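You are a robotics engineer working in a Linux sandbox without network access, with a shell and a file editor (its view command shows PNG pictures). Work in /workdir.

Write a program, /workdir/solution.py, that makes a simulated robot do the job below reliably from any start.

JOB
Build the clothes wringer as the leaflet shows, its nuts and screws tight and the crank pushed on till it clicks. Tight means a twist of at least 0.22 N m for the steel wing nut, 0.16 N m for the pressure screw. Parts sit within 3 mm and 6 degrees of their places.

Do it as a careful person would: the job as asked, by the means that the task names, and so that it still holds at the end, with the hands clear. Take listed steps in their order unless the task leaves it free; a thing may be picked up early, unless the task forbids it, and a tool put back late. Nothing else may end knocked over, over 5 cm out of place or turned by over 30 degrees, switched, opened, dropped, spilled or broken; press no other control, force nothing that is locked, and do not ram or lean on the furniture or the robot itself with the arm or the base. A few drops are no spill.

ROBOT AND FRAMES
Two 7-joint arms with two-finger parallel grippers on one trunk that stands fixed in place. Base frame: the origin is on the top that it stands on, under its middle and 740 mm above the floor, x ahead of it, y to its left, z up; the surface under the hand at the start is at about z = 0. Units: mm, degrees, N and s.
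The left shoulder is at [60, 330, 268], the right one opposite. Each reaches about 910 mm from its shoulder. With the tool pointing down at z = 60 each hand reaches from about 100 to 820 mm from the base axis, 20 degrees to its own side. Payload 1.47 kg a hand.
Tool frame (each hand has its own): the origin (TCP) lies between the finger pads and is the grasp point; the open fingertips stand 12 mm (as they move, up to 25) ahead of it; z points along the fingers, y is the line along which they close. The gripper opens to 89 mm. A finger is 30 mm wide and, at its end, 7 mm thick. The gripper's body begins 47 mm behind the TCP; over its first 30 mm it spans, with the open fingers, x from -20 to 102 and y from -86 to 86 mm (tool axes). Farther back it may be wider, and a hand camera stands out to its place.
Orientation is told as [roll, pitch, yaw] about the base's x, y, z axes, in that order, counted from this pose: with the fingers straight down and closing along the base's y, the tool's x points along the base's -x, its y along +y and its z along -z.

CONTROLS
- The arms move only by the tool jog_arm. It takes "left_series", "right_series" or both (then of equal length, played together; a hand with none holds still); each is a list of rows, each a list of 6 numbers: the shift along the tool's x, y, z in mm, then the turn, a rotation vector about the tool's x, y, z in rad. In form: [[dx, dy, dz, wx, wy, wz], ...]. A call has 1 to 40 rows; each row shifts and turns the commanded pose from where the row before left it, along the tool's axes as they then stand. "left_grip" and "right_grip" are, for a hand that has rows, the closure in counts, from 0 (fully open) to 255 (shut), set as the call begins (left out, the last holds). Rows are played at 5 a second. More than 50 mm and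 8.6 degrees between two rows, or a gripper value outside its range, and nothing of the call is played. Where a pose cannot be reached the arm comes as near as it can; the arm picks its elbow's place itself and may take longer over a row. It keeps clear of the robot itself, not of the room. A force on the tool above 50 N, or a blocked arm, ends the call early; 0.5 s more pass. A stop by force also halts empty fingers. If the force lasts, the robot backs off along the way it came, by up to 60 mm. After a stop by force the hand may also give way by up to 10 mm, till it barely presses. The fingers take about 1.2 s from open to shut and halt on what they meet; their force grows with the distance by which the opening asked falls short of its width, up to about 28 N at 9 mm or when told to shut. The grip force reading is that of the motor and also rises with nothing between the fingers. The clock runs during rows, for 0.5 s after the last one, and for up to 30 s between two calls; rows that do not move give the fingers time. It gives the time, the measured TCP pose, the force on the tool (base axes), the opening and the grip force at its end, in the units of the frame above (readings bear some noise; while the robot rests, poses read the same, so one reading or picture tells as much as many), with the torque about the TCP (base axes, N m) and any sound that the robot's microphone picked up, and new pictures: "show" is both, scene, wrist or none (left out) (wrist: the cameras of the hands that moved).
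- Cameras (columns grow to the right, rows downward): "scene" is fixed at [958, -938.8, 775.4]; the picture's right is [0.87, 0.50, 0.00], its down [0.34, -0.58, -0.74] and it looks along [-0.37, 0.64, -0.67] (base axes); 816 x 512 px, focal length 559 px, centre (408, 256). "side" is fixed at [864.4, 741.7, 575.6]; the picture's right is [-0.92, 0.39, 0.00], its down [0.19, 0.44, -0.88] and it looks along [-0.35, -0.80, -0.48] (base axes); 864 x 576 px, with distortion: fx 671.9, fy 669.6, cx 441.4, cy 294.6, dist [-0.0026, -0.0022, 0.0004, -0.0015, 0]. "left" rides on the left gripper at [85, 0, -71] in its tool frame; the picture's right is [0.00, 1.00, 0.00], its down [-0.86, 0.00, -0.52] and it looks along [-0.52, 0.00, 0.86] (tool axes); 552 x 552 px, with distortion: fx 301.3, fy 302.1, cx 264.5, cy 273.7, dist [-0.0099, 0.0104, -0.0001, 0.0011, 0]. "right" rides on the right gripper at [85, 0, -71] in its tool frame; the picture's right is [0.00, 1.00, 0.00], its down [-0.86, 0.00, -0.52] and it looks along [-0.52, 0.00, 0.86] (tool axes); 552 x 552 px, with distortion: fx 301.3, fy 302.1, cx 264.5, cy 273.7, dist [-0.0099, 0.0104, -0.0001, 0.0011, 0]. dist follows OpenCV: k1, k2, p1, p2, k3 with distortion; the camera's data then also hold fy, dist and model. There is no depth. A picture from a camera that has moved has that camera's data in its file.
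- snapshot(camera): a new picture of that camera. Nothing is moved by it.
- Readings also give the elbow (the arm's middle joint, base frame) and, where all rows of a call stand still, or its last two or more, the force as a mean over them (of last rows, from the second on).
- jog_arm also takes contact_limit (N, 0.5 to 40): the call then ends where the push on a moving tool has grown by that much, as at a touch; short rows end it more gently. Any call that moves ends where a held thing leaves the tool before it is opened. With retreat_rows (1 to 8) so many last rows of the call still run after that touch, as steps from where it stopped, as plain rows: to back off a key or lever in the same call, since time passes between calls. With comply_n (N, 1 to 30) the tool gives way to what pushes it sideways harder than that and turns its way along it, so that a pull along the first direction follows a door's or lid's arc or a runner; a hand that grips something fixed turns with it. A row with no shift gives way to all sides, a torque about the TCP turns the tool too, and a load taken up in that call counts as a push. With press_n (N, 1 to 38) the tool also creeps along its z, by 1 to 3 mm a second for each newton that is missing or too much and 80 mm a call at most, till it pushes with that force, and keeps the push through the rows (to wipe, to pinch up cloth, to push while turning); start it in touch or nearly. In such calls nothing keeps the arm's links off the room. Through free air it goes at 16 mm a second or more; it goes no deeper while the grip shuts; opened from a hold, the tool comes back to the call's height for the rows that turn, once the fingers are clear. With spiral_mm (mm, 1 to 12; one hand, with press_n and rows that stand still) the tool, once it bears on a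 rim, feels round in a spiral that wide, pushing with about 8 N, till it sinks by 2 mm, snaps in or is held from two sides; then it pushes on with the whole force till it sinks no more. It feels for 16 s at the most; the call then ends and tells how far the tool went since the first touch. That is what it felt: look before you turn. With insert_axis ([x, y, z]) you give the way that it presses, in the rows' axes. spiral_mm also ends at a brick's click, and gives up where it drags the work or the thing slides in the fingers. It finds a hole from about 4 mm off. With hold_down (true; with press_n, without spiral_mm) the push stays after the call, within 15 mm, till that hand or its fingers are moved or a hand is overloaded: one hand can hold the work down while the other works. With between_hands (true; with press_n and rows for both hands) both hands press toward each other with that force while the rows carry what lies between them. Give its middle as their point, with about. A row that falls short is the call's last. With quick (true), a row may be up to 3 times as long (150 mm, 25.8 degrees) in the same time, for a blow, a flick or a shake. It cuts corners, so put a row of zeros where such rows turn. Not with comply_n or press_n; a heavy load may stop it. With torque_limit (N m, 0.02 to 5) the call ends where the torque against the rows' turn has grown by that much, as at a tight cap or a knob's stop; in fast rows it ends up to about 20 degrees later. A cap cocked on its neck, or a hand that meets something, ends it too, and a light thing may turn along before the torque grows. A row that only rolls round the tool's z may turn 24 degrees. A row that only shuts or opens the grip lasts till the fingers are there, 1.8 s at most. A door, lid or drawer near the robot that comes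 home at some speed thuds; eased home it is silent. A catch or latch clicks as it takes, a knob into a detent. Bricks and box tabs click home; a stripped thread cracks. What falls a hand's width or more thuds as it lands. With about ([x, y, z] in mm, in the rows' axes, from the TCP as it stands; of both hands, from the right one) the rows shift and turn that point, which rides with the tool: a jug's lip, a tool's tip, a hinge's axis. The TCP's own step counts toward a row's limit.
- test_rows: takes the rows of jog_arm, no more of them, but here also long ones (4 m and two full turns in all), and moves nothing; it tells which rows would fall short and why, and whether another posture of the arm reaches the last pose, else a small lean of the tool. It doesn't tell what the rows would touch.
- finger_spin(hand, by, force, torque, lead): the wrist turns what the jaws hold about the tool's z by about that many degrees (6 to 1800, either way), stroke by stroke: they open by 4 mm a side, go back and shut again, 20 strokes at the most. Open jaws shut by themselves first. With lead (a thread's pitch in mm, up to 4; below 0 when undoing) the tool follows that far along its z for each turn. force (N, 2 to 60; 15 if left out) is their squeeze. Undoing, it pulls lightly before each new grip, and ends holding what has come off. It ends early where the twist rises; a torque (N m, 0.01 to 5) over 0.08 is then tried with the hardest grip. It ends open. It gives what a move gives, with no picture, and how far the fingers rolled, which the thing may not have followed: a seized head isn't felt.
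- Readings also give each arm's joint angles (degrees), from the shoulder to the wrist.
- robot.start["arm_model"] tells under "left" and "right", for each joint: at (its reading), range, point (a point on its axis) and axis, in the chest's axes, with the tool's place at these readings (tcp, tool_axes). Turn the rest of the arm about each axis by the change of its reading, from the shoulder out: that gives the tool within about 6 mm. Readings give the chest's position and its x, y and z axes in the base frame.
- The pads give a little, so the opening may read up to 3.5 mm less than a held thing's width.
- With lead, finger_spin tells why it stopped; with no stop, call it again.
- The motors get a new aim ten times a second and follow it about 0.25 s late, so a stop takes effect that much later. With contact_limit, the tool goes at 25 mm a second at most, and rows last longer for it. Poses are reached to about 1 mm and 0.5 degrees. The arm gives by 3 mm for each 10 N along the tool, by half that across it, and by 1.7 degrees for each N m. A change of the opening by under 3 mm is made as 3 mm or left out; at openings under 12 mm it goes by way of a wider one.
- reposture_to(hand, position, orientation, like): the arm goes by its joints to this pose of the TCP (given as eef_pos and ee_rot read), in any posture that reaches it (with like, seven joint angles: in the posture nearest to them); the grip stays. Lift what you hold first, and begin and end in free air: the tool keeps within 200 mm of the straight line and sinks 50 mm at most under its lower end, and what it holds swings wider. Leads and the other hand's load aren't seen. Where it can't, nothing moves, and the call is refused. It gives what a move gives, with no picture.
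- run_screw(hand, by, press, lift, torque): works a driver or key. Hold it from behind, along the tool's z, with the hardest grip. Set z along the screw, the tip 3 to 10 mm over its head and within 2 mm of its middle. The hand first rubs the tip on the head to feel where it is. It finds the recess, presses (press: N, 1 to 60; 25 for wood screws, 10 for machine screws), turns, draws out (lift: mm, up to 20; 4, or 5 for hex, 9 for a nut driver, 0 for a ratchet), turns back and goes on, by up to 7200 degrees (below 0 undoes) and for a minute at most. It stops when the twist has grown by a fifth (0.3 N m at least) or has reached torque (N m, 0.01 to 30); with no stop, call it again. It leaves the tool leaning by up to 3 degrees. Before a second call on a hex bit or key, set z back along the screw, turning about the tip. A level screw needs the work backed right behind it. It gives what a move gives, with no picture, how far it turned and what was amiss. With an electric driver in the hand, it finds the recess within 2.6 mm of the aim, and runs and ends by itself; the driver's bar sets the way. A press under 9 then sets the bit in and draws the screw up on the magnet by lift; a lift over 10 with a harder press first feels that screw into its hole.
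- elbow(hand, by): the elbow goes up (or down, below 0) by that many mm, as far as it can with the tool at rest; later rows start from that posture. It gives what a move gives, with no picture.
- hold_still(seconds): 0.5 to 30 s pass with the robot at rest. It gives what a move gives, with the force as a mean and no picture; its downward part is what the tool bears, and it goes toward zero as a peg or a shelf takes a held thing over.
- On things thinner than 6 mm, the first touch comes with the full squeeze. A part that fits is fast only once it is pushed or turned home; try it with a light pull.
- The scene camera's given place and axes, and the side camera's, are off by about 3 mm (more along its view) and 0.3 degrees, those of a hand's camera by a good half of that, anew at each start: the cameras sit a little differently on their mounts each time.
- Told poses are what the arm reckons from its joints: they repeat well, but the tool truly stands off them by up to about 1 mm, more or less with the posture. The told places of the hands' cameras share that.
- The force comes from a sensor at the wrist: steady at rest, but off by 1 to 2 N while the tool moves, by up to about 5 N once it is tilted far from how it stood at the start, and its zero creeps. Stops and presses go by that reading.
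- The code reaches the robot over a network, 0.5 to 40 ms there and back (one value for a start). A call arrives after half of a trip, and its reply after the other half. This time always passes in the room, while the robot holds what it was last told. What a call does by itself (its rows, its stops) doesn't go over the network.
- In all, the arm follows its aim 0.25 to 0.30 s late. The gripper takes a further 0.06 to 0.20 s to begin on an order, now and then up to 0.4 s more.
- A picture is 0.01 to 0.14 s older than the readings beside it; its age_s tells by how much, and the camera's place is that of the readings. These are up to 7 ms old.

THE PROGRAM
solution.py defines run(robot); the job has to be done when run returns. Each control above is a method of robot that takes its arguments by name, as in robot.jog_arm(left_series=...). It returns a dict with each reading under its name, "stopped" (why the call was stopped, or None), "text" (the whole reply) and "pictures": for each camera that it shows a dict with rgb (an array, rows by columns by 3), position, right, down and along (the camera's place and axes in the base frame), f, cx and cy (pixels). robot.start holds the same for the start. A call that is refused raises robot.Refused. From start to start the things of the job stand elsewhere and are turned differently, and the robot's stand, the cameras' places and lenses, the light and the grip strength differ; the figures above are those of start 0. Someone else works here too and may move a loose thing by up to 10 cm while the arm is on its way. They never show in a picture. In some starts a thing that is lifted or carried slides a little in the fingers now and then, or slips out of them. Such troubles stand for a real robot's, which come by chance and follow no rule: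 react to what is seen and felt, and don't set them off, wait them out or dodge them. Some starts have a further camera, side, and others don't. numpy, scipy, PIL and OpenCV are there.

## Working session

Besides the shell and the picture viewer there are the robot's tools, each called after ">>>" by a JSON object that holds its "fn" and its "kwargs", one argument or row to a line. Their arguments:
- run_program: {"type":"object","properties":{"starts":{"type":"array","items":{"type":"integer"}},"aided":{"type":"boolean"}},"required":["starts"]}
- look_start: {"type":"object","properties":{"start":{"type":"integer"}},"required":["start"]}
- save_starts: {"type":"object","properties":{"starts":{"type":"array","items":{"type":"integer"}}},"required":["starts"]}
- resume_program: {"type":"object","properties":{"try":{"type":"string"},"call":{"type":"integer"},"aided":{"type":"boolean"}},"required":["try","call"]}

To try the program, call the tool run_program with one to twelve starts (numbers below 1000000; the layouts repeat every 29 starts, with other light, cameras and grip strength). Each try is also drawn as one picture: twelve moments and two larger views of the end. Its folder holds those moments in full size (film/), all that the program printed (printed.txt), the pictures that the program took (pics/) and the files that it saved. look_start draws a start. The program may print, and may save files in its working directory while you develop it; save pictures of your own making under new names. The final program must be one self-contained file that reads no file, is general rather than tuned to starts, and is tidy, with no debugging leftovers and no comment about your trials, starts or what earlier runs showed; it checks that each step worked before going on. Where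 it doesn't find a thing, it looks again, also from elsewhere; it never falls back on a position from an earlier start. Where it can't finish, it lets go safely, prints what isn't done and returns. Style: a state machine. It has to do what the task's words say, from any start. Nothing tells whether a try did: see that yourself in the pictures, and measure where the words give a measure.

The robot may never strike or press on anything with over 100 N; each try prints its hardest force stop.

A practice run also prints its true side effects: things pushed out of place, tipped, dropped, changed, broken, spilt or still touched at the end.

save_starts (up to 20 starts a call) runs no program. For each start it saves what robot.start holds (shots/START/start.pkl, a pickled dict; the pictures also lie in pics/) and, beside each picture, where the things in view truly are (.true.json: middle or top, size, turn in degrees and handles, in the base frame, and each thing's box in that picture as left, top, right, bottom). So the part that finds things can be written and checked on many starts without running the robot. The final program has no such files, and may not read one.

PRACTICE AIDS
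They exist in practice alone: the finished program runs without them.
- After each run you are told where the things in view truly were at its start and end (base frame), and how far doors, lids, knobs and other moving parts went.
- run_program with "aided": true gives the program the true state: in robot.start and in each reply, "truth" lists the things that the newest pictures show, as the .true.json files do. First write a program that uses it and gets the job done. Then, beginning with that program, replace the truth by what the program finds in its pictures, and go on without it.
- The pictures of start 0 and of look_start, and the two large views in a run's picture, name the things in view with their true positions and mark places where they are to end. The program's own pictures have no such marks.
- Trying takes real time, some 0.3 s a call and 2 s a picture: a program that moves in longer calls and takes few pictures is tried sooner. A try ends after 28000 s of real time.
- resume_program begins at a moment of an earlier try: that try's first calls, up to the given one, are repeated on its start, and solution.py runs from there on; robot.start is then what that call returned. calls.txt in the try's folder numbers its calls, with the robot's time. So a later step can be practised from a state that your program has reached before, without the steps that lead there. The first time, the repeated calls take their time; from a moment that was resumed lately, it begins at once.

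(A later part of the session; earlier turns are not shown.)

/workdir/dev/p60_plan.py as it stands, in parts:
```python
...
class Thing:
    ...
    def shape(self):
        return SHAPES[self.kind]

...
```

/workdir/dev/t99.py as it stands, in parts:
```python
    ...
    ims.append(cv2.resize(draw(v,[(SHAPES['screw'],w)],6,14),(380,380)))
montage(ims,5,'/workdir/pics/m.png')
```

>>> {"fn": "run_program", "kwargs": {
  "starts": [167,168,169,170,171,172,173,174,175,176,177,178],
  "aided": false
}}

```text
start 167: the program ran to its end; ended at 1465 s after 713 calls; force stops 0; side effects: none; picture: runs/030_start167/film.png
truly, at the start (base frame, mm): wringer frame middle [454.0, -201.0, 104.0], turned 83.0 degrees; drip pan middle [525.0, 4.0, 14.0], turned -180.0 degrees; plain roller middle [528.0, -415.0, 24.0], turned 89.0 degrees; crank roller middle [528.0, -487.0, 24.0], turned 89.0 degrees; brass bearing middle [642.0, -557.0, 14.0], turned 89.0 degrees; saddle block middle [487.0, -556.0, 18.0], turned 89.0 degrees; coil spring middle [599.0, -203.0, 16.0], turned 90.0 degrees; feed board middle [526.0, -621.0, 20.0], turned 179.0 degrees; brass bearing middle [578.0, -544.0, 14.0], turned -69.0 degrees; saddle block middle [412.0, -555.0, 18.0], turned 89.0 degrees; coil spring middle [659.0, -203.0, 16.0], turned 90.0 degrees; feed board middle [573.0, 233.0, 22.0], turned 175.0 degrees; pressure bar middle [525.0, 73.0, 20.0], turned 180.0 degrees; top beam middle [525.0, 142.0, 22.0], turned 180.0 degrees; steel wing nut middle [659.0, -315.0, 14.0], turned 90.0 degrees; pressure screw middle [601.0, -315.0, 29.0], turned 90.0 degrees
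truly, at the end (base frame, mm): wringer frame middle [454.0, -201.0, 104.0], turned 83.0 degrees; drip pan middle [455.0, -201.0, 22.0], turned -97.0 degrees; plain roller middle [455.0, -202.0, 70.0], turned 173.0 degrees; crank roller middle [455.0, -189.0, 110.0], turned 173.0 degrees; brass bearing middle [468.0, -85.0, 66.0], turned 83.0 degrees; saddle block middle [440.0, -319.0, 136.0], turned 83.0 degrees; coil spring middle [441.0, -319.0, 150.0], turned 82.0 degrees; feed board middle [506.0, -207.0, 78.0], turned 84.0 degrees; brass bearing middle [441.0, -319.0, 66.0], turned -97.0 degrees; saddle block middle [468.0, -85.0, 136.0], turned 83.0 degrees; coil spring middle [468.0, -85.0, 150.0], turned 82.0 degrees; feed board middle [402.0, -196.0, 78.0], turned 83.0 degrees; pressure bar middle [453.0, -201.0, 168.0], turned -97.0 degrees; top beam middle [455.0, -201.0, 192.0], turned -97.0 degrees; steel wing nut middle [488.0, -86.0, 210.0], turned 129.0 degrees; pressure screw middle [462.0, -143.0, 201.0], turned 153.0 degrees
Done: drip pan
Done: right bearing
Done: left bearing
Done: plain roller
Done: crank roller
Done: right saddle
Done: left saddle
Done: right spring
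Done: left spring
Done: pressure bar
Done: top beam
The right wing nut is tight, at 0.37 N m.
Done: right wing nut
The left wing nut is tight, at 0.35 N m.
Done: left wing nut
The right pressure screw is tight, at 0.26 N m.
Done: right pressure screw
The left pressure screw is tight, at 0.25 N m.
Done: left pressure screw
Done: near feed board
Done: far feed board
Done: crank

start 168: the program ran to its end; ended at 1567 s after 741 calls; force stops 0; side effects: none; picture: runs/030_start168/film.png
truly, at the start (base frame, mm): wringer frame middle [441.0, -157.0, 104.0], turned -91.0 degrees; drip pan middle [537.0, 40.0, 14.0], turned -180.0 degrees; plain roller middle [523.0, -379.0, 24.0], turned 86.0 degrees; crank roller middle [518.0, -451.0, 24.0], turned 86.0 degrees; brass bearing middle [628.0, -527.0, 14.0], turned 86.0 degrees; saddle block middle [473.0, -516.0, 18.0], turned 86.0 degrees; coil spring middle [611.0, -159.0, 16.0], turned 89.0 degrees; feed board middle [509.0, -584.0, 20.0], turned 176.0 degrees; brass bearing middle [538.0, -519.0, 14.0], turned -89.0 degrees; saddle block middle [399.0, -511.0, 18.0], turned 86.0 degrees; coil spring middle [671.0, -160.0, 16.0], turned 89.0 degrees; feed board middle [537.0, 251.0, 20.0], turned -180.0 degrees; pressure bar middle [537.0, 109.0, 20.0], turned -180.0 degrees; top beam middle [485.0, 176.0, 20.0], turned 2.0 degrees; steel wing nut middle [669.0, -272.0, 14.0], turned 89.0 degrees; pressure screw middle [611.0, -271.0, 29.0], turned 89.0 degrees
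truly, at the end (base frame, mm): wringer frame middle [442.0, -157.0, 104.0], turned -91.0 degrees; drip pan middle [442.0, -157.0, 22.0], turned -92.0 degrees; plain roller middle [440.0, -158.0, 70.0], turned 179.0 degrees; crank roller middle [442.0, -145.0, 110.0], turned 179.0 degrees; brass bearing middle [444.0, -39.0, 66.0], turned 89.0 degrees; saddle block middle [439.0, -276.0, 136.0], turned 89.0 degrees; coil spring middle [437.0, -276.0, 150.0], turned 87.0 degrees; feed board middle [494.0, -159.0, 78.0], turned 89.0 degrees; brass bearing middle [438.0, -275.0, 66.0], turned -91.0 degrees; saddle block middle [444.0, -39.0, 136.0], turned 89.0 degrees; coil spring middle [443.0, -39.0, 150.0], turned 89.0 degrees; feed board middle [389.0, -157.0, 78.0], turned 89.0 degrees; pressure bar middle [441.0, -157.0, 168.0], turned -91.0 degrees; top beam middle [441.0, -158.0, 192.0], turned -92.0 degrees; steel wing nut middle [419.0, -275.0, 210.0], turned 127.0 degrees; pressure screw middle [443.0, -100.0, 201.0], turned 155.0 degrees
Done: drip pan
Done: right bearing
Done: left bearing
Done: plain roller
Done: crank roller
Done: right saddle
Done: left saddle
Done: right spring
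Done: left spring
Done: pressure bar
Done: top beam
The right wing nut is tight, at 0.39 N m.
Done: right wing nut
The left wing nut is tight, at 0.33 N m.
Done: left wing nut
The right pressure screw is tight, at 0.27 N m.
Done: right pressure screw
The left pressure screw is tight, at 0.29 N m.
Done: left pressure screw
Done: near feed board
Done: far feed board
Done: crank

start 169: the program ran to its end; ended at 1549 s after 760 calls; force stops 0; side effects: none; picture: runs/030_start169/film.png
truly, at the start (base frame, mm): wringer frame middle [442.0, -161.0, 104.0], turned 95.0 degrees; drip pan middle [552.0, 59.0, 14.0], turned -179.0 degrees; plain roller middle [509.0, -388.0, 24.0], turned 98.0 degrees; crank roller middle [519.0, -459.0, 24.0], turned 98.0 degrees; brass bearing middle [643.0, -511.0, 14.0], turned 98.0 degrees; saddle block middle [470.0, -529.0, 18.0], turned -14.0 degrees; coil spring middle [613.0, -150.0, 16.0], turned 89.0 degrees; feed board middle [538.0, -592.0, 20.0], turned -172.0 degrees; brass bearing middle [568.0, -522.0, 14.0], turned 98.0 degrees; saddle block middle [391.0, -555.0, 18.0], turned -73.0 degrees; coil spring middle [673.0, -151.0, 16.0], turned 89.0 degrees; feed board middle [550.0, 270.0, 20.0], turned -179.0 degrees; pressure bar middle [551.0, 128.0, 20.0], turned -179.0 degrees; top beam middle [550.0, 197.0, 22.0], turned -179.0 degrees; steel wing nut middle [671.0, -263.0, 14.0], turned 89.0 degrees; pressure screw middle [613.0, -262.0, 29.0], turned 89.0 degrees
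truly, at the end (base frame, mm): wringer frame middle [442.0, -161.0, 104.0], turned 96.0 degrees; drip pan middle [443.0, -162.0, 22.0], turned -85.0 degrees; plain roller middle [443.0, -161.0, 70.0], turned -174.0 degrees; crank roller middle [441.0, -149.0, 110.0], turned -174.0 degrees; brass bearing middle [431.0, -44.0, 66.0], turned 96.0 degrees; saddle block middle [454.0, -279.0, 136.0], turned 96.0 degrees; coil spring middle [454.0, -278.0, 150.0], turned 93.0 degrees; feed board middle [495.0, -156.0, 78.0], turned 95.0 degrees; brass bearing middle [454.0, -279.0, 66.0], turned 96.0 degrees; saddle block middle [430.0, -44.0, 136.0], turned 96.0 degrees; coil spring middle [431.0, -43.0, 150.0], turned 92.0 degrees; feed board middle [390.0, -166.0, 78.0], turned 95.0 degrees; pressure bar middle [442.0, -161.0, 168.0], turned 96.0 degrees; top beam middle [443.0, -161.0, 192.0], turned 96.0 degrees; steel wing nut middle [434.0, -280.0, 210.0], turned 107.0 degrees; pressure screw middle [437.0, -103.0, 201.0], turned 165.0 degrees
Done: drip pan
Done: right bearing
Done: left bearing
Done: plain roller
Done: crank roller
Done: right saddle
Done: left saddle
Done: right spring
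Done: left spring
Done: pressure bar
Setback: the left arm was stopped: stopped in row 4 (left hand): the held thing left the tool; the commanded pose is now the measured one
Done: top beam
The right wing nut is tight, at 0.41 N m.
Done: right wing nut
The left wing nut is tight, at 0.36 N m.
Done: left wing nut
The right pressure screw is tight, at 0.26 N m.
Done: right pressure screw
The left pressure screw is tight, at 0.24 N m.
Done: left pressure screw
Setback: the left arm did not arrive: stopped in row 8 (left hand): the held thing left the tool; the commanded pose is now the measured one
Done: near feed board
Done: far feed board
Done: crank

start 170: the program ran to its end; ended at 1632 s after 779 calls; force stops 0; side effects: none; picture: runs/030_start170/film.png
truly, at the start (base frame, mm): wringer frame middle [456.0, -201.0, 104.0], turned 93.0 degrees; drip pan middle [545.0, 5.0, 14.0], turned -179.0 degrees; plain roller middle [513.0, -433.0, 24.0], turned 91.0 degrees; crank roller middle [513.0, -505.0, 24.0], turned 91.0 degrees; brass bearing middle [629.0, -572.0, 14.0], turned 91.0 degrees; saddle block middle [474.0, -574.0, 18.0], turned 91.0 degrees; coil spring middle [601.0, -200.0, 16.0], turned 86.0 degrees; feed board middle [515.0, -638.0, 20.0], turned -179.0 degrees; brass bearing middle [554.0, -573.0, 14.0], turned 91.0 degrees; saddle block middle [399.0, -575.0, 18.0], turned 91.0 degrees; coil spring middle [661.0, -204.0, 16.0], turned 86.0 degrees; feed board middle [541.0, 216.0, 20.0], turned -179.0 degrees; pressure bar middle [543.0, 74.0, 20.0], turned -179.0 degrees; top beam middle [542.0, 143.0, 22.0], turned -179.0 degrees; steel wing nut middle [653.0, -316.0, 14.0], turned 86.0 degrees; pressure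 screw middle [595.0, -312.0, 29.0], turned 86.0 degrees
truly, at the end (base frame, mm): wringer frame middle [456.0, -201.0, 104.0], turned 93.0 degrees; drip pan middle [456.0, -201.0, 22.0], turned -87.0 degrees; plain roller middle [455.0, -203.0, 70.0], turned -177.0 degrees; crank roller middle [456.0, -188.0, 110.0], turned -177.0 degrees; brass bearing middle [449.0, -84.0, 66.0], turned 93.0 degrees; saddle block middle [463.0, -319.0, 136.0], turned 93.0 degrees; coil spring middle [462.0, -318.0, 150.0], turned 82.0 degrees; feed board middle [509.0, -197.0, 78.0], turned 93.0 degrees; brass bearing middle [462.0, -319.0, 66.0], turned 93.0 degrees; saddle block middle [450.0, -84.0, 136.0], turned 93.0 degrees; coil spring middle [449.0, -83.0, 150.0], turned 83.0 degrees; feed board middle [404.0, -203.0, 78.0], turned 93.0 degrees; pressure bar middle [457.0, -202.0, 168.0], turned -87.0 degrees; top beam middle [456.0, -201.0, 192.0], turned -87.0 degrees; steel wing nut middle [443.0, -320.0, 210.0], turned 101.0 degrees; pressure screw middle [453.0, -143.0, 201.0], turned 162.0 degrees
Done: drip pan
Done: right bearing
Done: left bearing
Done: plain roller
Done: crank roller
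Done: right saddle
Done: left saddle
Done: right spring
Done: left spring
Setback: the right arm was stopped: stopped in row 4 (right hand): the held thing left the tool; the commanded pose is now the measured one
Done: pressure bar
Done: top beam
The right wing nut is tight, at 0.44 N m.
Done: right wing nut
The left wing nut is tight, at 0.34 N m.
Done: left wing nut
The right pressure screw is tight, at 0.25 N m.
Done: right pressure screw
The left pressure screw is tight, at 0.26 N m.
Done: left pressure screw
Done: near feed board
Done: far feed board
Done: crank

start 171: the program ran to its end; ended at 1552 s after 748 calls; force stops 0; side effects: none; picture: runs/030_start171/film.png
truly, at the start (base frame, mm): wringer frame middle [472.0, -199.0, 104.0], turned 88.0 degrees; drip pan middle [542.0, 16.0, 14.0], turned -176.0 degrees; plain roller middle [535.0, -424.0, 24.0], turned 85.0 degrees; crank roller middle [529.0, -496.0, 24.0], turned 85.0 degrees; brass bearing middle [622.0, -576.0, 14.0], turned -2.0 degrees; saddle block middle [466.0, -550.0, 18.0], turned -31.0 degrees; coil spring middle [600.0, -208.0, 16.0], turned 90.0 degrees; feed board middle [480.0, -643.0, 22.0], turned 169.0 degrees; brass bearing middle [563.0, -568.0, 14.0], turned 85.0 degrees; saddle block middle [409.0, -555.0, 18.0], turned 85.0 degrees; coil spring middle [660.0, -208.0, 16.0], turned 90.0 degrees; feed board middle [529.0, 226.0, 20.0], turned -176.0 degrees; pressure bar middle [538.0, 84.0, 20.0], turned -176.0 degrees; top beam middle [534.0, 153.0, 22.0], turned -176.0 degrees; steel wing nut middle [660.0, -320.0, 14.0], turned 90.0 degrees; pressure screw middle [602.0, -320.0, 29.0], turned 90.0 degrees
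truly, at the end (base frame, mm): wringer frame middle [472.0, -199.0, 104.0], turned 88.0 degrees; drip pan middle [473.0, -199.0, 22.0], turned -92.0 degrees; plain roller middle [471.0, -200.0, 70.0], turned 178.0 degrees; crank roller middle [473.0, -187.0, 110.0], turned 178.0 degrees; brass bearing middle [476.0, -81.0, 66.0], turned 88.0 degrees; saddle block middle [476.0, -82.0, 136.0], turned -92.0 degrees; coil spring middle [467.0, -318.0, 150.0], turned 85.0 degrees; feed board middle [525.0, -201.0, 78.0], turned 88.0 degrees; brass bearing middle [467.0, -318.0, 66.0], turned 88.0 degrees; saddle block middle [468.0, -318.0, 136.0], turned 88.0 degrees; coil spring middle [475.0, -82.0, 150.0], turned 86.0 degrees; feed board middle [420.0, -197.0, 78.0], turned 88.0 degrees; pressure bar middle [472.0, -199.0, 168.0], turned -92.0 degrees; top beam middle [473.0, -199.0, 192.0], turned -92.0 degrees; steel wing nut middle [497.0, -82.0, 210.0], turned 128.0 degrees; pressure screw middle [475.0, -141.0, 201.0], turned 157.0 degrees
Done: drip pan
Done: right bearing
Done: left bearing
Done: plain roller
Done: crank roller
Done: right saddle
Done: left saddle
Done: right spring
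Done: left spring
Done: pressure bar
Done: top beam
Setback: the nut is no longer where it was
The right wing nut is tight, at 0.38 N m.
Done: right wing nut
The left wing nut is tight, at 0.36 N m.
Done: left wing nut
The right pressure screw is tight, at 0.25 N m.
Done: right pressure screw
The left pressure screw is tight, at 0.26 N m.
Done: left pressure screw
Done: near feed board
Done: far feed board
Done: crank

start 172: the program ran to its end; ended at 1518 s after 712 calls; force stops 0; side effects: none; picture: runs/030_start172/film.png
truly, at the start (base frame, mm): wringer frame middle [462.0, -220.0, 104.0], turned 90.0 degrees; drip pan middle [514.0, 4.0, 14.0], turned 178.0 degrees; plain roller middle [519.0, -435.0, 24.0], turned 90.0 degrees; crank roller middle [518.0, -506.0, 24.0], turned 90.0 degrees; brass bearing middle [633.0, -575.0, 14.0], turned 90.0 degrees; saddle block middle [464.0, -570.0, 18.0], turned -80.0 degrees; coil spring middle [597.0, -217.0, 16.0], turned 88.0 degrees; feed board middle [536.0, -648.0, 21.0], turned 170.0 degrees; brass bearing middle [558.0, -575.0, 14.0], turned 90.0 degrees; saddle block middle [403.0, -574.0, 18.0], turned 90.0 degrees; coil spring middle [657.0, -219.0, 16.0], turned 88.0 degrees; feed board middle [519.0, 215.0, 20.0], turned 178.0 degrees; pressure bar middle [516.0, 73.0, 20.0], turned 178.0 degrees; top beam middle [517.0, 142.0, 22.0], turned 178.0 degrees; steel wing nut middle [653.0, -331.0, 14.0], turned 88.0 degrees; pressure screw middle [595.0, -329.0, 29.0], turned 88.0 degrees
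truly, at the end (base frame, mm): wringer frame middle [462.0, -220.0, 104.0], turned 90.0 degrees; drip pan middle [462.0, -221.0, 22.0], turned -90.0 degrees; plain roller middle [463.0, -222.0, 70.0], turned 180.0 degrees; crank roller middle [461.0, -208.0, 110.0], turned 180.0 degrees; brass bearing middle [463.0, -103.0, 66.0], turned 90.0 degrees; saddle block middle [463.0, -103.0, 136.0], turned 90.0 degrees; coil spring middle [462.0, -339.0, 150.0], turned 87.0 degrees; feed board middle [515.0, -222.0, 78.0], turned 90.0 degrees; brass bearing middle [462.0, -339.0, 66.0], turned 90.0 degrees; saddle block middle [461.0, -339.0, 136.0], turned 90.0 degrees; coil spring middle [461.0, -103.0, 150.0], turned 83.0 degrees; feed board middle [410.0, -221.0, 78.0], turned 90.0 degrees; pressure bar middle [462.0, -220.0, 168.0], turned -90.0 degrees; top beam middle [462.0, -220.0, 192.0], turned -90.0 degrees; steel wing nut middle [483.0, -103.0, 210.0], turned 132.0 degrees; pressure screw middle [463.0, -162.0, 201.0], turned 158.0 degrees
Done: drip pan
Done: right bearing
Done: left bearing
Done: plain roller
Done: crank roller
Done: right saddle
Done: left saddle
Done: right spring
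Done: left spring
Done: pressure bar
Done: top beam
The right wing nut is tight, at 0.34 N m.
Done: right wing nut
The left wing nut is tight, at 0.39 N m.
Done: left wing nut
The right pressure screw is tight, at 0.24 N m.
Done: right pressure screw
The left pressure screw is tight, at 0.26 N m.
Done: left pressure screw
Done: near feed board
Done: far feed board
Done: crank

start 173: the program ran to its end; ended at 860 s after 418 calls; force stops 0; side effects: none; picture: runs/030_start173/film.png
truly, at the start (base frame, mm): wringer frame middle [448.0, -216.0, 104.0], turned 89.0 degrees; drip pan middle [521.0, -5.0, 14.0], turned -179.0 degrees; plain roller middle [525.0, -426.0, 24.0], turned 90.0 degrees; crank roller middle [525.0, -496.0, 24.0], turned 90.0 degrees; brass bearing middle [640.0, -565.0, 14.0], turned 90.0 degrees; saddle block middle [485.0, -565.0, 18.0], turned 90.0 degrees; coil spring middle [618.0, -217.0, 16.0], turned 93.0 degrees; feed board middle [566.0, -661.0, 22.0], turned -19.0 degrees; brass bearing middle [565.0, -565.0, 14.0], turned 90.0 degrees; saddle block middle [410.0, -565.0, 18.0], turned 90.0 degrees; coil spring middle [678.0, -214.0, 16.0], turned 93.0 degrees; feed board middle [516.0, 206.0, 20.0], turned -179.0 degrees; pressure bar middle [519.0, 64.0, 20.0], turned -179.0 degrees; top beam middle [518.0, 133.0, 22.0], turned -179.0 degrees; steel wing nut middle [683.0, -325.0, 14.0], turned 93.0 degrees; pressure screw middle [625.0, -328.0, 29.0], turned 93.0 degrees
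truly, at the end (base frame, mm): wringer frame middle [448.0, -216.0, 104.0], turned 89.0 degrees; drip pan middle [447.0, -217.0, 22.0], turned -91.0 degrees; plain roller middle [449.0, -217.0, 70.0], turned 179.0 degrees; crank roller middle [448.0, -202.0, 110.0], turned 179.0 degrees; brass bearing middle [449.0, -98.0, 66.0], turned 89.0 degrees; saddle block middle [449.0, -98.0, 136.0], turned -91.0 degrees; coil spring middle [447.0, -335.0, 150.0], turned 94.0 degrees; feed board middle [566.0, -661.0, 22.0], turned -19.0 degrees; brass bearing middle [447.0, -334.0, 66.0], turned 89.0 degrees; saddle block middle [446.0, -335.0, 136.0], turned 89.0 degrees; coil spring middle [449.0, -96.0, 150.0], turned 92.0 degrees; feed board middle [516.0, 206.0, 20.0], turned -179.0 degrees; pressure bar middle [447.0, -216.0, 168.0], turned -91.0 degrees; top beam middle [448.0, -216.0, 192.0], turned -91.0 degrees; steel wing nut middle [641.0, -293.0, 14.0], turned 83.0 degrees; pressure screw middle [625.0, -328.0, 29.0], turned 93.0 degrees
Done: drip pan
Done: right bearing
Done: left bearing
Done: plain roller
Done: crank roller
Done: right saddle
Done: left saddle
Done: right spring
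Done: left spring
Done: pressure bar
Done: top beam
Setback: the nut is no longer where it was
The right wing nut is tight, at 0.34 N m.
Done: right wing nut
No nut is to be found that can be taken.
Not done: left wing nut, right pressure screw, left pressure screw, near feed board, far feed board, crank

start 174: the program ran to its end; ended at 1515 s after 713 calls; force stops 0; side effects: none; picture: runs/030_start174/film.png
truly, at the start (base frame, mm): wringer frame middle [462.0, -173.0, 104.0], turned 94.0 degrees; drip pan middle [535.0, 45.0, 14.0], turned -178.0 degrees; plain roller middle [525.0, -376.0, 24.0], turned 90.0 degrees; crank roller middle [525.0, -448.0, 24.0], turned 90.0 degrees; brass bearing middle [640.0, -515.0, 14.0], turned 90.0 degrees; saddle block middle [508.0, -512.0, 18.0], turned -130.0 degrees; coil spring middle [605.0, -167.0, 16.0], turned 88.0 degrees; feed board middle [553.0, -598.0, 21.0], turned 12.0 degrees; brass bearing middle [565.0, -515.0, 14.0], turned 90.0 degrees; saddle block middle [387.0, -511.0, 18.0], turned 114.0 degrees; coil spring middle [665.0, -169.0, 16.0], turned 88.0 degrees; feed board middle [569.0, 269.0, 22.0], turned 178.0 degrees; pressure bar middle [532.0, 114.0, 20.0], turned -178.0 degrees; top beam middle [530.0, 183.0, 22.0], turned -178.0 degrees; steel wing nut middle [661.0, -281.0, 14.0], turned 88.0 degrees; pressure screw middle [603.0, -279.0, 29.0], turned 88.0 degrees
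truly, at the end (base frame, mm): wringer frame middle [462.0, -173.0, 104.0], turned 94.0 degrees; drip pan middle [462.0, -173.0, 22.0], turned -86.0 degrees; plain roller middle [463.0, -174.0, 70.0], turned -176.0 degrees; crank roller middle [462.0, -161.0, 110.0], turned -176.0 degrees; brass bearing middle [455.0, -56.0, 66.0], turned 94.0 degrees; saddle block middle [469.0, -292.0, 136.0], turned -86.0 degrees; coil spring middle [469.0, -291.0, 150.0], turned 59.0 degrees; feed board middle [515.0, -170.0, 78.0], turned 94.0 degrees; brass bearing middle [470.0, -292.0, 66.0], turned 94.0 degrees; saddle block middle [454.0, -56.0, 136.0], turned -86.0 degrees; coil spring middle [453.0, -56.0, 150.0], turned 81.0 degrees; feed board middle [410.0, -176.0, 78.0], turned 94.0 degrees; pressure bar middle [463.0, -173.0, 168.0], turned -86.0 degrees; top beam middle [463.0, -173.0, 192.0], turned 94.0 degrees; steel wing nut middle [450.0, -292.0, 210.0], turned 106.0 degrees; pressure screw middle [459.0, -115.0, 201.0], turned 162.0 degrees
Done: drip pan
Done: right bearing
Done: left bearing
Done: plain roller
Done: crank roller
Done: right saddle
Done: left saddle
Done: right spring
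Done: left spring
Done: pressure bar
Done: top beam
The right wing nut is tight, at 0.35 N m.
Done: right wing nut
The left wing nut is tight, at 0.34 N m.
Done: left wing nut
The right pressure screw is tight, at 0.25 N m.
Done: right pressure screw
The left pressure screw is tight, at 0.25 N m.
Done: left pressure screw
Done: near feed board
Done: far feed board
Done: crank

start 175: the program ran to its end; ended at 1574 s after 755 calls; force stops 0; side effects: none; picture: runs/030_start175/film.png
truly, at the start (base frame, mm): wringer frame middle [446.0, -176.0, 104.0], turned 87.0 degrees; drip pan middle [525.0, 43.0, 14.0], turned -180.0 degrees; plain roller middle [531.0, -377.0, 24.0], turned 90.0 degrees; crank roller middle [531.0, -449.0, 24.0], turned 90.0 degrees; brass bearing middle [646.0, -518.0, 14.0], turned 90.0 degrees; saddle block middle [513.0, -510.0, 18.0], turned -95.0 degrees; coil spring middle [603.0, -165.0, 16.0], turned 93.0 degrees; feed board middle [531.0, -583.0, 20.0], turned -180.0 degrees; brass bearing middle [571.0, -518.0, 14.0], turned 90.0 degrees; saddle block middle [455.0, -521.0, 18.0], turned 8.0 degrees; coil spring middle [663.0, -163.0, 16.0], turned 93.0 degrees; feed board middle [592.0, 248.0, 19.0], turned 0.0 degrees; pressure bar middle [525.0, 112.0, 20.0], turned -180.0 degrees; top beam middle [525.0, 181.0, 22.0], turned -180.0 degrees; steel wing nut middle [668.0, -274.0, 14.0], turned 93.0 degrees; pressure screw middle [610.0, -277.0, 29.0], turned 93.0 degrees
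truly, at the end (base frame, mm): wringer frame middle [446.0, -176.0, 104.0], turned 87.0 degrees; drip pan middle [446.0, -176.0, 22.0], turned -93.0 degrees; plain roller middle [446.0, -176.0, 70.0], turned 177.0 degrees; crank roller middle [447.0, -164.0, 110.0], turned 177.0 degrees; brass bearing middle [452.0, -58.0, 66.0], turned 87.0 degrees; saddle block middle [439.0, -294.0, 136.0], turned -93.0 degrees; coil spring middle [439.0, -295.0, 150.0], turned 92.0 degrees; feed board middle [498.0, -179.0, 78.0], turned 87.0 degrees; brass bearing middle [440.0, -294.0, 66.0], turned 87.0 degrees; saddle block middle [452.0, -58.0, 136.0], turned 87.0 degrees; coil spring middle [451.0, -59.0, 150.0], turned 94.0 degrees; feed board middle [394.0, -173.0, 78.0], turned -93.0 degrees; pressure bar middle [446.0, -176.0, 168.0], turned -93.0 degrees; top beam middle [446.0, -176.0, 192.0], turned 87.0 degrees; steel wing nut middle [420.0, -293.0, 210.0], turned 100.0 degrees; pressure screw middle [449.0, -118.0, 201.0], turned 158.0 degrees
Done: drip pan
Done: right bearing
Done: left bearing
Done: plain roller
Done: crank roller
Done: right saddle
Done: left saddle
Done: right spring
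Done: left spring
Done: pressure bar
Done: top beam
The right wing nut is tight, at 0.37 N m.
Done: right wing nut
The left wing nut is tight, at 0.34 N m.
Done: left wing nut
The right pressure screw is tight, at 0.24 N m.
Done: right pressure screw
The left pressure screw is tight, at 0.25 N m.
Done: left pressure screw
Setback: the fingers met something beside the board
Done: near feed board
Done: far feed board
Done: crank

start 176: the program ran to its end; ended at 1494 s after 712 calls; force stops 0; side effects: none; picture: runs/030_start176/film.png
truly, at the start (base frame, mm): wringer frame middle [447.0, -210.0, 104.0], turned 91.0 degrees; drip pan middle [527.0, 15.0, 14.0], turned -175.0 degrees; plain roller middle [536.0, -424.0, 24.0], turned 86.0 degrees; crank roller middle [531.0, -496.0, 24.0], turned 86.0 degrees; brass bearing middle [642.0, -572.0, 14.0], turned 86.0 degrees; saddle block middle [487.0, -561.0, 18.0], turned 86.0 degrees; coil spring middle [594.0, -204.0, 16.0], turned 92.0 degrees; feed board middle [522.0, -629.0, 20.0], turned 176.0 degrees; brass bearing middle [567.0, -567.0, 14.0], turned 86.0 degrees; saddle block middle [394.0, -546.0, 18.0], turned -164.0 degrees; coil spring middle [654.0, -201.0, 16.0], turned 92.0 degrees; feed board middle [508.0, 225.0, 20.0], turned -175.0 degrees; pressure bar middle [521.0, 84.0, 20.0], turned -175.0 degrees; top beam middle [514.0, 153.0, 22.0], turned -175.0 degrees; steel wing nut middle [658.0, -313.0, 14.0], turned 92.0 degrees; pressure screw middle [600.0, -315.0, 29.0], turned 92.0 degrees
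truly, at the end (base frame, mm): wringer frame middle [447.0, -210.0, 104.0], turned 91.0 degrees; drip pan middle [446.0, -210.0, 22.0], turned -89.0 degrees; plain roller middle [446.0, -210.0, 70.0], turned -179.0 degrees; crank roller middle [446.0, -198.0, 110.0], turned -179.0 degrees; brass bearing middle [445.0, -92.0, 66.0], turned 91.0 degrees; saddle block middle [448.0, -329.0, 136.0], turned 91.0 degrees; coil spring middle [448.0, -329.0, 150.0], turned 94.0 degrees; feed board middle [500.0, -210.0, 78.0], turned 91.0 degrees; brass bearing middle [448.0, -329.0, 66.0], turned 91.0 degrees; saddle block middle [445.0, -92.0, 136.0], turned -89.0 degrees; coil spring middle [444.0, -93.0, 150.0], turned 96.0 degrees; feed board middle [394.0, -211.0, 78.0], turned 91.0 degrees; pressure bar middle [447.0, -210.0, 168.0], turned -89.0 degrees; top beam middle [446.0, -209.0, 192.0], turned -89.0 degrees; steel wing nut middle [465.0, -92.0, 210.0], turned -63.0 degrees; pressure screw middle [445.0, -151.0, 201.0], turned -35.0 degrees
Done: drip pan
Done: right bearing
Done: left bearing
Done: plain roller
Done: crank roller
Done: right saddle
Done: left saddle
Done: right spring
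Done: left spring
Done: pressure bar
Done: top beam
The right wing nut is tight, at 0.33 N m.
Done: right wing nut
The left wing nut is tight, at 0.35 N m.
Done: left wing nut
The right pressure screw is tight, at 0.24 N m.
Done: right pressure screw
The left pressure screw is tight, at 0.26 N m.
Done: left pressure screw
Done: near feed board
Done: far feed board
Done: crank

start 177: the program ran to its end; ended at 1496 s after 703 calls; force stops 0; side effects: none; picture: runs/030_start177/film.png
truly, at the start (base frame, mm): wringer frame middle [453.0, -207.0, 104.0], turned 89.0 degrees; drip pan middle [493.0, 25.0, 14.0], turned 174.0 degrees; plain roller middle [524.0, -427.0, 24.0], turned 95.0 degrees; crank roller middle [531.0, -499.0, 24.0], turned 95.0 degrees; brass bearing middle [651.0, -557.0, 14.0], turned 95.0 degrees; saddle block middle [497.0, -571.0, 18.0], turned 95.0 degrees; coil spring middle [604.0, -195.0, 16.0], turned 94.0 degrees; feed board middle [542.0, -632.0, 20.0], turned -175.0 degrees; brass bearing middle [576.0, -564.0, 14.0], turned 95.0 degrees; saddle block middle [422.0, -577.0, 18.0], turned 95.0 degrees; coil spring middle [664.0, -191.0, 16.0], turned 94.0 degrees; feed board middle [535.0, 229.0, 20.0], turned 177.0 degrees; pressure bar middle [529.0, 87.0, 20.0], turned 177.0 degrees; top beam middle [532.0, 156.0, 22.0], turned 177.0 degrees; steel wing nut middle [671.0, -303.0, 14.0], turned 94.0 degrees; pressure screw middle [613.0, -306.0, 29.0], turned 94.0 degrees
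truly, at the end (base frame, mm): wringer frame middle [453.0, -207.0, 104.0], turned 89.0 degrees; drip pan middle [454.0, -207.0, 22.0], turned -91.0 degrees; plain roller middle [454.0, -209.0, 70.0], turned 179.0 degrees; crank roller middle [453.0, -195.0, 110.0], turned 179.0 degrees; brass bearing middle [455.0, -89.0, 66.0], turned 89.0 degrees; saddle block middle [451.0, -325.0, 136.0], turned 89.0 degrees; coil spring middle [452.0, -326.0, 150.0], turned 99.0 degrees; feed board middle [506.0, -207.0, 78.0], turned 89.0 degrees; brass bearing middle [452.0, -325.0, 66.0], turned 89.0 degrees; saddle block middle [454.0, -89.0, 136.0], turned 89.0 degrees; coil spring middle [455.0, -90.0, 150.0], turned 97.0 degrees; feed board middle [400.0, -207.0, 78.0], turned 89.0 degrees; pressure bar middle [453.0, -206.0, 168.0], turned -91.0 degrees; top beam middle [454.0, -207.0, 192.0], turned -91.0 degrees; steel wing nut middle [431.0, -325.0, 210.0], turned -84.0 degrees; pressure screw middle [455.0, -149.0, 201.0], turned -22.0 degrees
Done: drip pan
Done: right bearing
Done: left bearing
Done: plain roller
Done: crank roller
Done: right saddle
Done: left saddle
Done: right spring
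Done: left spring
Done: pressure bar
Done: top beam
The right wing nut is tight, at 0.45 N m.
Done: right wing nut
Setback: the nut is no longer where it was
The left wing nut is tight, at 0.41 N m.
Done: left wing nut
The right pressure screw is tight, at 0.27 N m.
Done: right pressure screw
The left pressure screw is tight, at 0.26 N m.
Done: left pressure screw
Done: near feed board
Done: far feed board
Done: crank

start 178: the program ran to its end; ended at 1517 s after 736 calls; force stops 0; side effects: none; picture: runs/030_start178/film.png
truly, at the start (base frame, mm): wringer frame middle [466.0, -228.0, 104.0], turned 91.0 degrees; drip pan middle [523.0, 7.0, 14.0], turned 177.0 degrees; plain roller middle [518.0, -434.0, 24.0], turned 94.0 degrees; crank roller middle [523.0, -506.0, 24.0], turned 94.0 degrees; brass bearing middle [660.0, -559.0, 14.0], turned -118.0 degrees; saddle block middle [488.0, -577.0, 18.0], turned 94.0 degrees; coil spring middle [600.0, -208.0, 16.0], turned 90.0 degrees; feed board middle [533.0, -639.0, 20.0], turned -176.0 degrees; brass bearing middle [568.0, -572.0, 14.0], turned 94.0 degrees; saddle block middle [413.0, -583.0, 18.0], turned 94.0 degrees; coil spring middle [660.0, -208.0, 16.0], turned 90.0 degrees; feed board middle [533.0, 217.0, 20.0], turned 177.0 degrees; pressure bar middle [526.0, 75.0, 20.0], turned 177.0 degrees; top beam middle [529.0, 144.0, 22.0], turned 177.0 degrees; steel wing nut middle [660.0, -320.0, 14.0], turned 90.0 degrees; pressure screw middle [602.0, -320.0, 29.0], turned 90.0 degrees
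truly, at the end (base frame, mm): wringer frame middle [466.0, -228.0, 104.0], turned 91.0 degrees; drip pan middle [467.0, -229.0, 22.0], turned -89.0 degrees; plain roller middle [467.0, -230.0, 70.0], turned -179.0 degrees; crank roller middle [465.0, -215.0, 110.0], turned -179.0 degrees; brass bearing middle [464.0, -110.0, 66.0], turned -89.0 degrees; saddle block middle [468.0, -346.0, 136.0], turned 91.0 degrees; coil spring middle [468.0, -346.0, 150.0], turned 97.0 degrees; feed board middle [518.0, -226.0, 78.0], turned 91.0 degrees; brass bearing middle [468.0, -346.0, 66.0], turned 91.0 degrees; saddle block middle [464.0, -110.0, 136.0], turned 91.0 degrees; coil spring middle [463.0, -110.0, 150.0], turned 90.0 degrees; feed board middle [414.0, -228.0, 78.0], turned 91.0 degrees; pressure bar middle [466.0, -228.0, 168.0], turned -89.0 degrees; top beam middle [467.0, -228.0, 192.0], turned -89.0 degrees; steel wing nut middle [484.0, -109.0, 210.0], turned 134.0 degrees; pressure screw middle [466.0, -170.0, 201.0], turned 161.0 degrees
Done: drip pan
Setback: the right arm did not arrive: stopped in row 4 (right hand): the held thing left the tool; the commanded pose is now the measured one
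Done: right bearing
Done: left bearing
Done: plain roller
Done: crank roller
Done: right saddle
Done: left saddle
Done: right spring
Done: left spring
Done: pressure bar
Done: top beam
The right wing nut is tight, at 0.41 N m.
Done: right wing nut
The left wing nut is tight, at 0.36 N m.
Done: left wing nut
The right pressure screw is tight, at 0.27 N m.
Done: right pressure screw
The left pressure screw is tight, at 0.24 N m.
Done: left pressure screw
Done: near feed board
Done: far feed board
Setback: the right arm was stopped: stopped in row 4 (right hand): the held thing left the tool; the commanded pose is now the measured one
Done: crank
```

```bash
cd /workdir; cmp solution.py dev_bak_030/final_solution.py && echo same; ls runs/030_start173 | head; ls runs/030_start173/pics | wc -l; ls runs/030_start173/pics | tail -50 | tr '\n' ' '; echo; ls runs/030_start173/film | tr '\n' ' '; tail -45 runs/030_start173/calls.txt | tr '\n' ';'
```

```text
same
calls.txt
film
film.png
pics
printed.txt
solution.py
182
334_right.json 334_right.png 336_right.json 336_right.png 338_right.json 338_right.png 343_right.json 343_right.png 346_right.json 346_right.png 358_right.json 358_right.png 360_right.json 360_right.png 362_right.json 362_right.png 367_right.json 367_right.png 370_right.json 370_right.png 372_right.json 372_right.png 377_right.json 377_right.png 379_right.json 379_right.png 435_right.json 435_right.png 437_right.json 437_right.png 439_right.json 439_right.png 441_right.json 441_right.png 443_right.json 443_right.png 446_left.json 446_left.png 449_right.json 449_right.png 451_right.json 451_right.png 454_right.json 454_right.png 456_right.json 456_right.png 459_left.json 459_left.png 463_right.json 463_right.png 
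00_0s.png 01_29s.png 02_65s.png 03_126s.png 04_164s.png 05_211s.png 06_267s.png 07_331s.png 08_411s.png 09_566s.png 10_706s.png 11_860s.png 374 755.7 s jog_arm;375 759.3 s jog_arm;376 761.1 s jog_arm;377 766.3 s jog_arm;378 769.5 s jog_arm;379 771.3 s jog_arm;380 774.5 s jog_arm;381 775.9 s jog_arm;382 777.1 s jog_arm;383 778.5 s jog_arm;384 779.8 s jog_arm;385 781.2 s jog_arm;386 782.4 s jog_arm;387 784.2 s jog_arm;388 786.8 s jog_arm;389 786.9 s snapshot;390 790.8 s jog_arm;391 790.8 s snapshot;392 794.4 s jog_arm;393 794.5 s snapshot;394 798.7 s jog_arm;395 798.7 s snapshot;396 805.0 s jog_arm;397 805.0 s snapshot;398 809.4 s jog_arm;399 813.4 s jog_arm;400 813.4 s snapshot;401 817.7 s jog_arm;402 822.3 s jog_arm;403 822.4 s snapshot;404 826.0 s jog_arm;405 826.1 s snapshot;406 829.8 s jog_arm;407 829.8 s snapshot;408 836.2 s jog_arm;409 836.3 s snapshot;410 840.0 s jog_arm;411 843.8 s jog_arm;412 843.8 s snapshot;413 848.8 s jog_arm;414 852.2 s jog_arm;415 853.8 s elbow;416 853.8 s snapshot;417 857.6 s jog_arm;418 860.4 s jog_arm;
```

View /workdir/runs/030_start173/film.png

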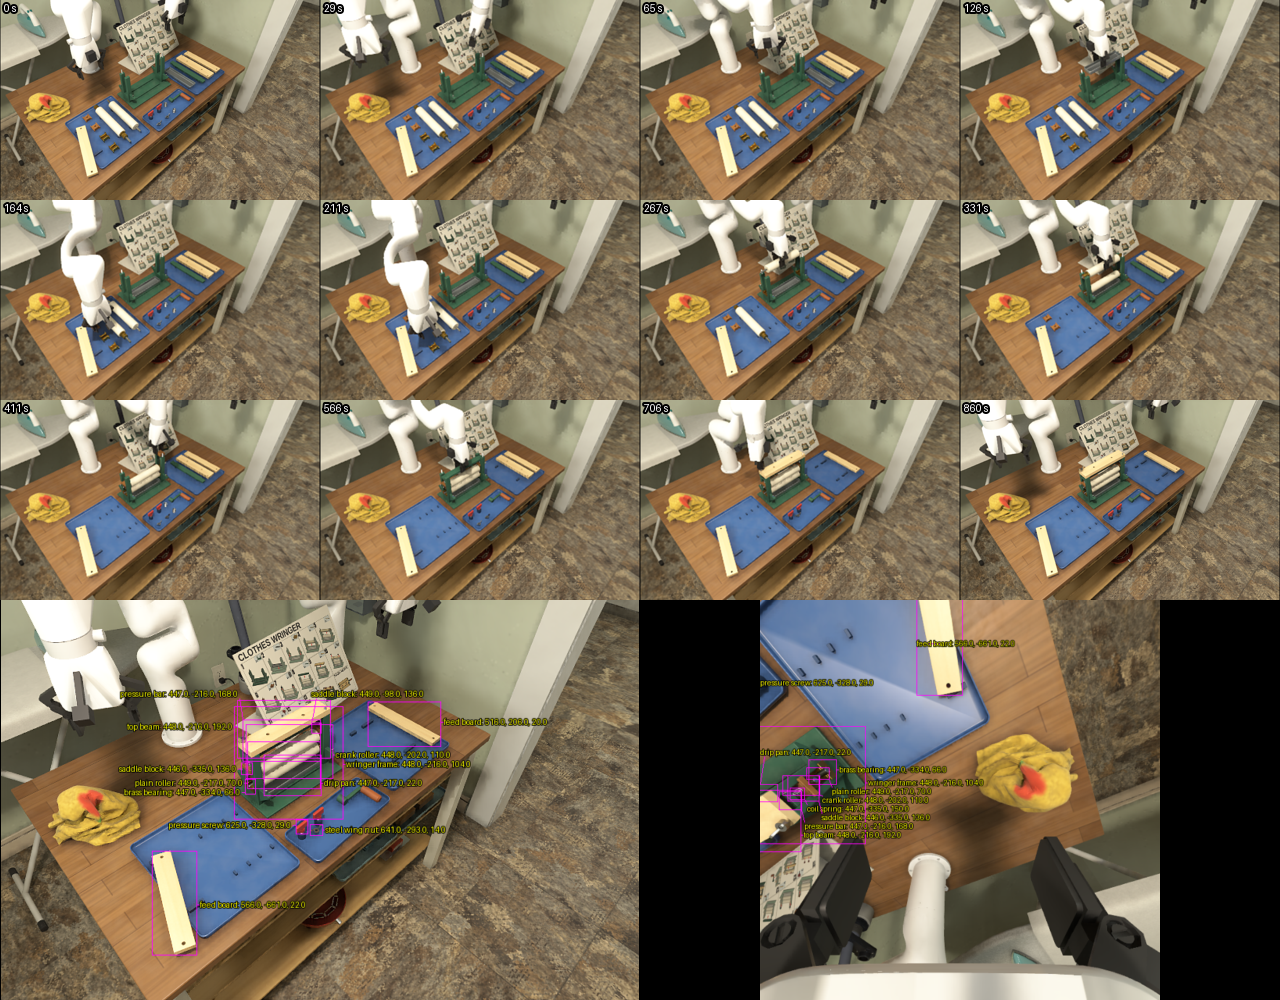

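```bash
cd /workdir; cat runs/030_start173/pics/437_right.json | head -c 900; echo; cat dev/lib.py | head -60; python - <<'E'
import cv2,glob,numpy as np,json
ims=[]
for s in range(167,179):
    d=f'runs/030_start{s}'
    f=sorted(glob.glob(d+'/pics/*.png'),key=lambda p:int(p.split('/')[-1].split('_')[0]))[-1]
    im=cv2.resize(cv2.imread(f),(400,400)); cv2.putText(im,str(s),(5,25),0,0.8,(0,255,255),2); ims.append(im)
cv2.imwrite('pics/end_hand.png',np.vstack([np.hstack(ims[i:i+4]) for i in (0,4,8)]))
ims=[]
for s in range(167,179):
    im=cv2.imread(sorted(glob.glob(f'runs/030_start{s}/film/*.png'))[-1]); h,w=im.shape[:2]
    im=cv2.resize(im[int(h*.12):int(h*.68),int(w*.3):int(w*.72)],(440,367),interpolation=cv2.INTER_CUBIC); cv2.putText(im,str(s),(5,25),0,0.8,(0,255,255),2); ims.append(im)
cv2.imwrite('pics/end_scene.png',np.vstack([np.hstack(ims[i:i+4]) for i in (0,4,8)]))
ims=[]
for n in ('334','336','338','343','437','439','441','451'):
    im=cv2.imread(f'runs/030_start173/pics/{n}_right.png'); im=cv2.resize(im,(470,470)); cv2.putText(im,n,(5,25),0,0.8,(0,255,255),2); ims.append(im)
cv2.imwrite('pics/m.png',np.vstack([np.hstack(ims[i:i+4]) for i in (0,4)]))
E
```

```text
{"position": [680.4, -290.3, 259.5], "right": [-0.0067, -1.0, 0.0013], "down": [-0.954, 0.0068, 0.2996], "along": [-0.2996, 0.0008, -0.9541], "f": 301.3, "cx": 264.5, "cy": 273.7, "fy": 302.1, "dist": [-0.0099, 0.0104, -0.0001, 0.0011, 0], "model": "radial", "age_s": 0.032}
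import glob,pickle,time,os
for _f in sorted(glob.glob('/workdir/dev/p[0-9][0-9]_*.py')): exec(compile(open(_f).read(),_f,'exec'))
from tools import montage
def mk(shot,mount=np.eye(4)): return View(shot['pic'],shot['read'][shot['cam']+'_grip_width'],mount,np.eye(4))
def draw(v,items,scale=2,margin=None,others=()):
    im=cv2.resize(v.rgb.clip(0,255).astype(np.uint8),None,fx=scale,fy=scale,interpolation=cv2.INTER_CUBIC); al=[]
    for k,(sh,T) in enumerate(items):
        P,_=v.edges(sh,T,others); uv=v.project(apply(T,P)); al.append(uv)
        for u in uv: cv2.circle(im,tuple(((u+.5)*scale*8-4).round().astype(int)),8,[(255,0,255),(0,255,255),(255,255,0)][k%3],-1,cv2.LINE_AA,3)
    al=np.vstack(al) if al else []
    if len(al) and margin is not None:
        a=np.maximum((al.min(0)-margin)*scale,0).astype(int); b=((al.max(0)+margin)*scale).astype(int); im=im[a[1]:b[1],a[0]:b[0]]
    return im
np.set_printoptions(precision=2,suppress=True,linewidth=160)
def view(run,no):
    d=pickle.load(open(f'/workdir/runs/{run}/v{no:04d}.pkl','rb')); return View(d['pic'],d['opening'],d['mount'],d.get('shift',np.eye(4)))
def fits(run): return pickle.load(open(f'/workdir/runs/{run}/fits.pkl','rb'))
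def shown(run,no,scale=2,margin=None,plain=False):
    v=view(run,no); im=cv2.resize(v.rgb.clip(0,255).astype(np.uint8),None,fx=scale,fy=scale,interpolation=cv2.INTER_CUBIC); al=[]
    for k,f in enumerate([f for f in fits(run) if f['no']==no and f['kind'] in SHAPES]):
        P,_=v.edges(SHAPES[f['kind']],f['where'],[(SHAPES[a],b) for a,b in f['others'] if a in SHAPES]); uv=v.project(apply(f['where'],P))
        if f['kind']!='frame' or not al: al.append(uv)
        if not plain:
          for u in uv: cv2.circle(im,tuple(((u+.5)*scale*8-4).round().astype(int)),8,[(255,0,255),(0,255,255),(255,255,0)][k%3],-1,cv2.LINE_AA,3)
    al=np.vstack(al) if al else []
    if len(al) and margin is not None:
        a=np.maximum((al.min(0)-margin)*scale,0).astype(int); b=((al.max(0)+margin)*scale).astype(int); im=im[a[1]:b[1],a[0]:b[0]]
    cv2.putText(im,f'{run[4:]} {no}',(3,14),0,.5,(255,255,0),1)
    return im
```

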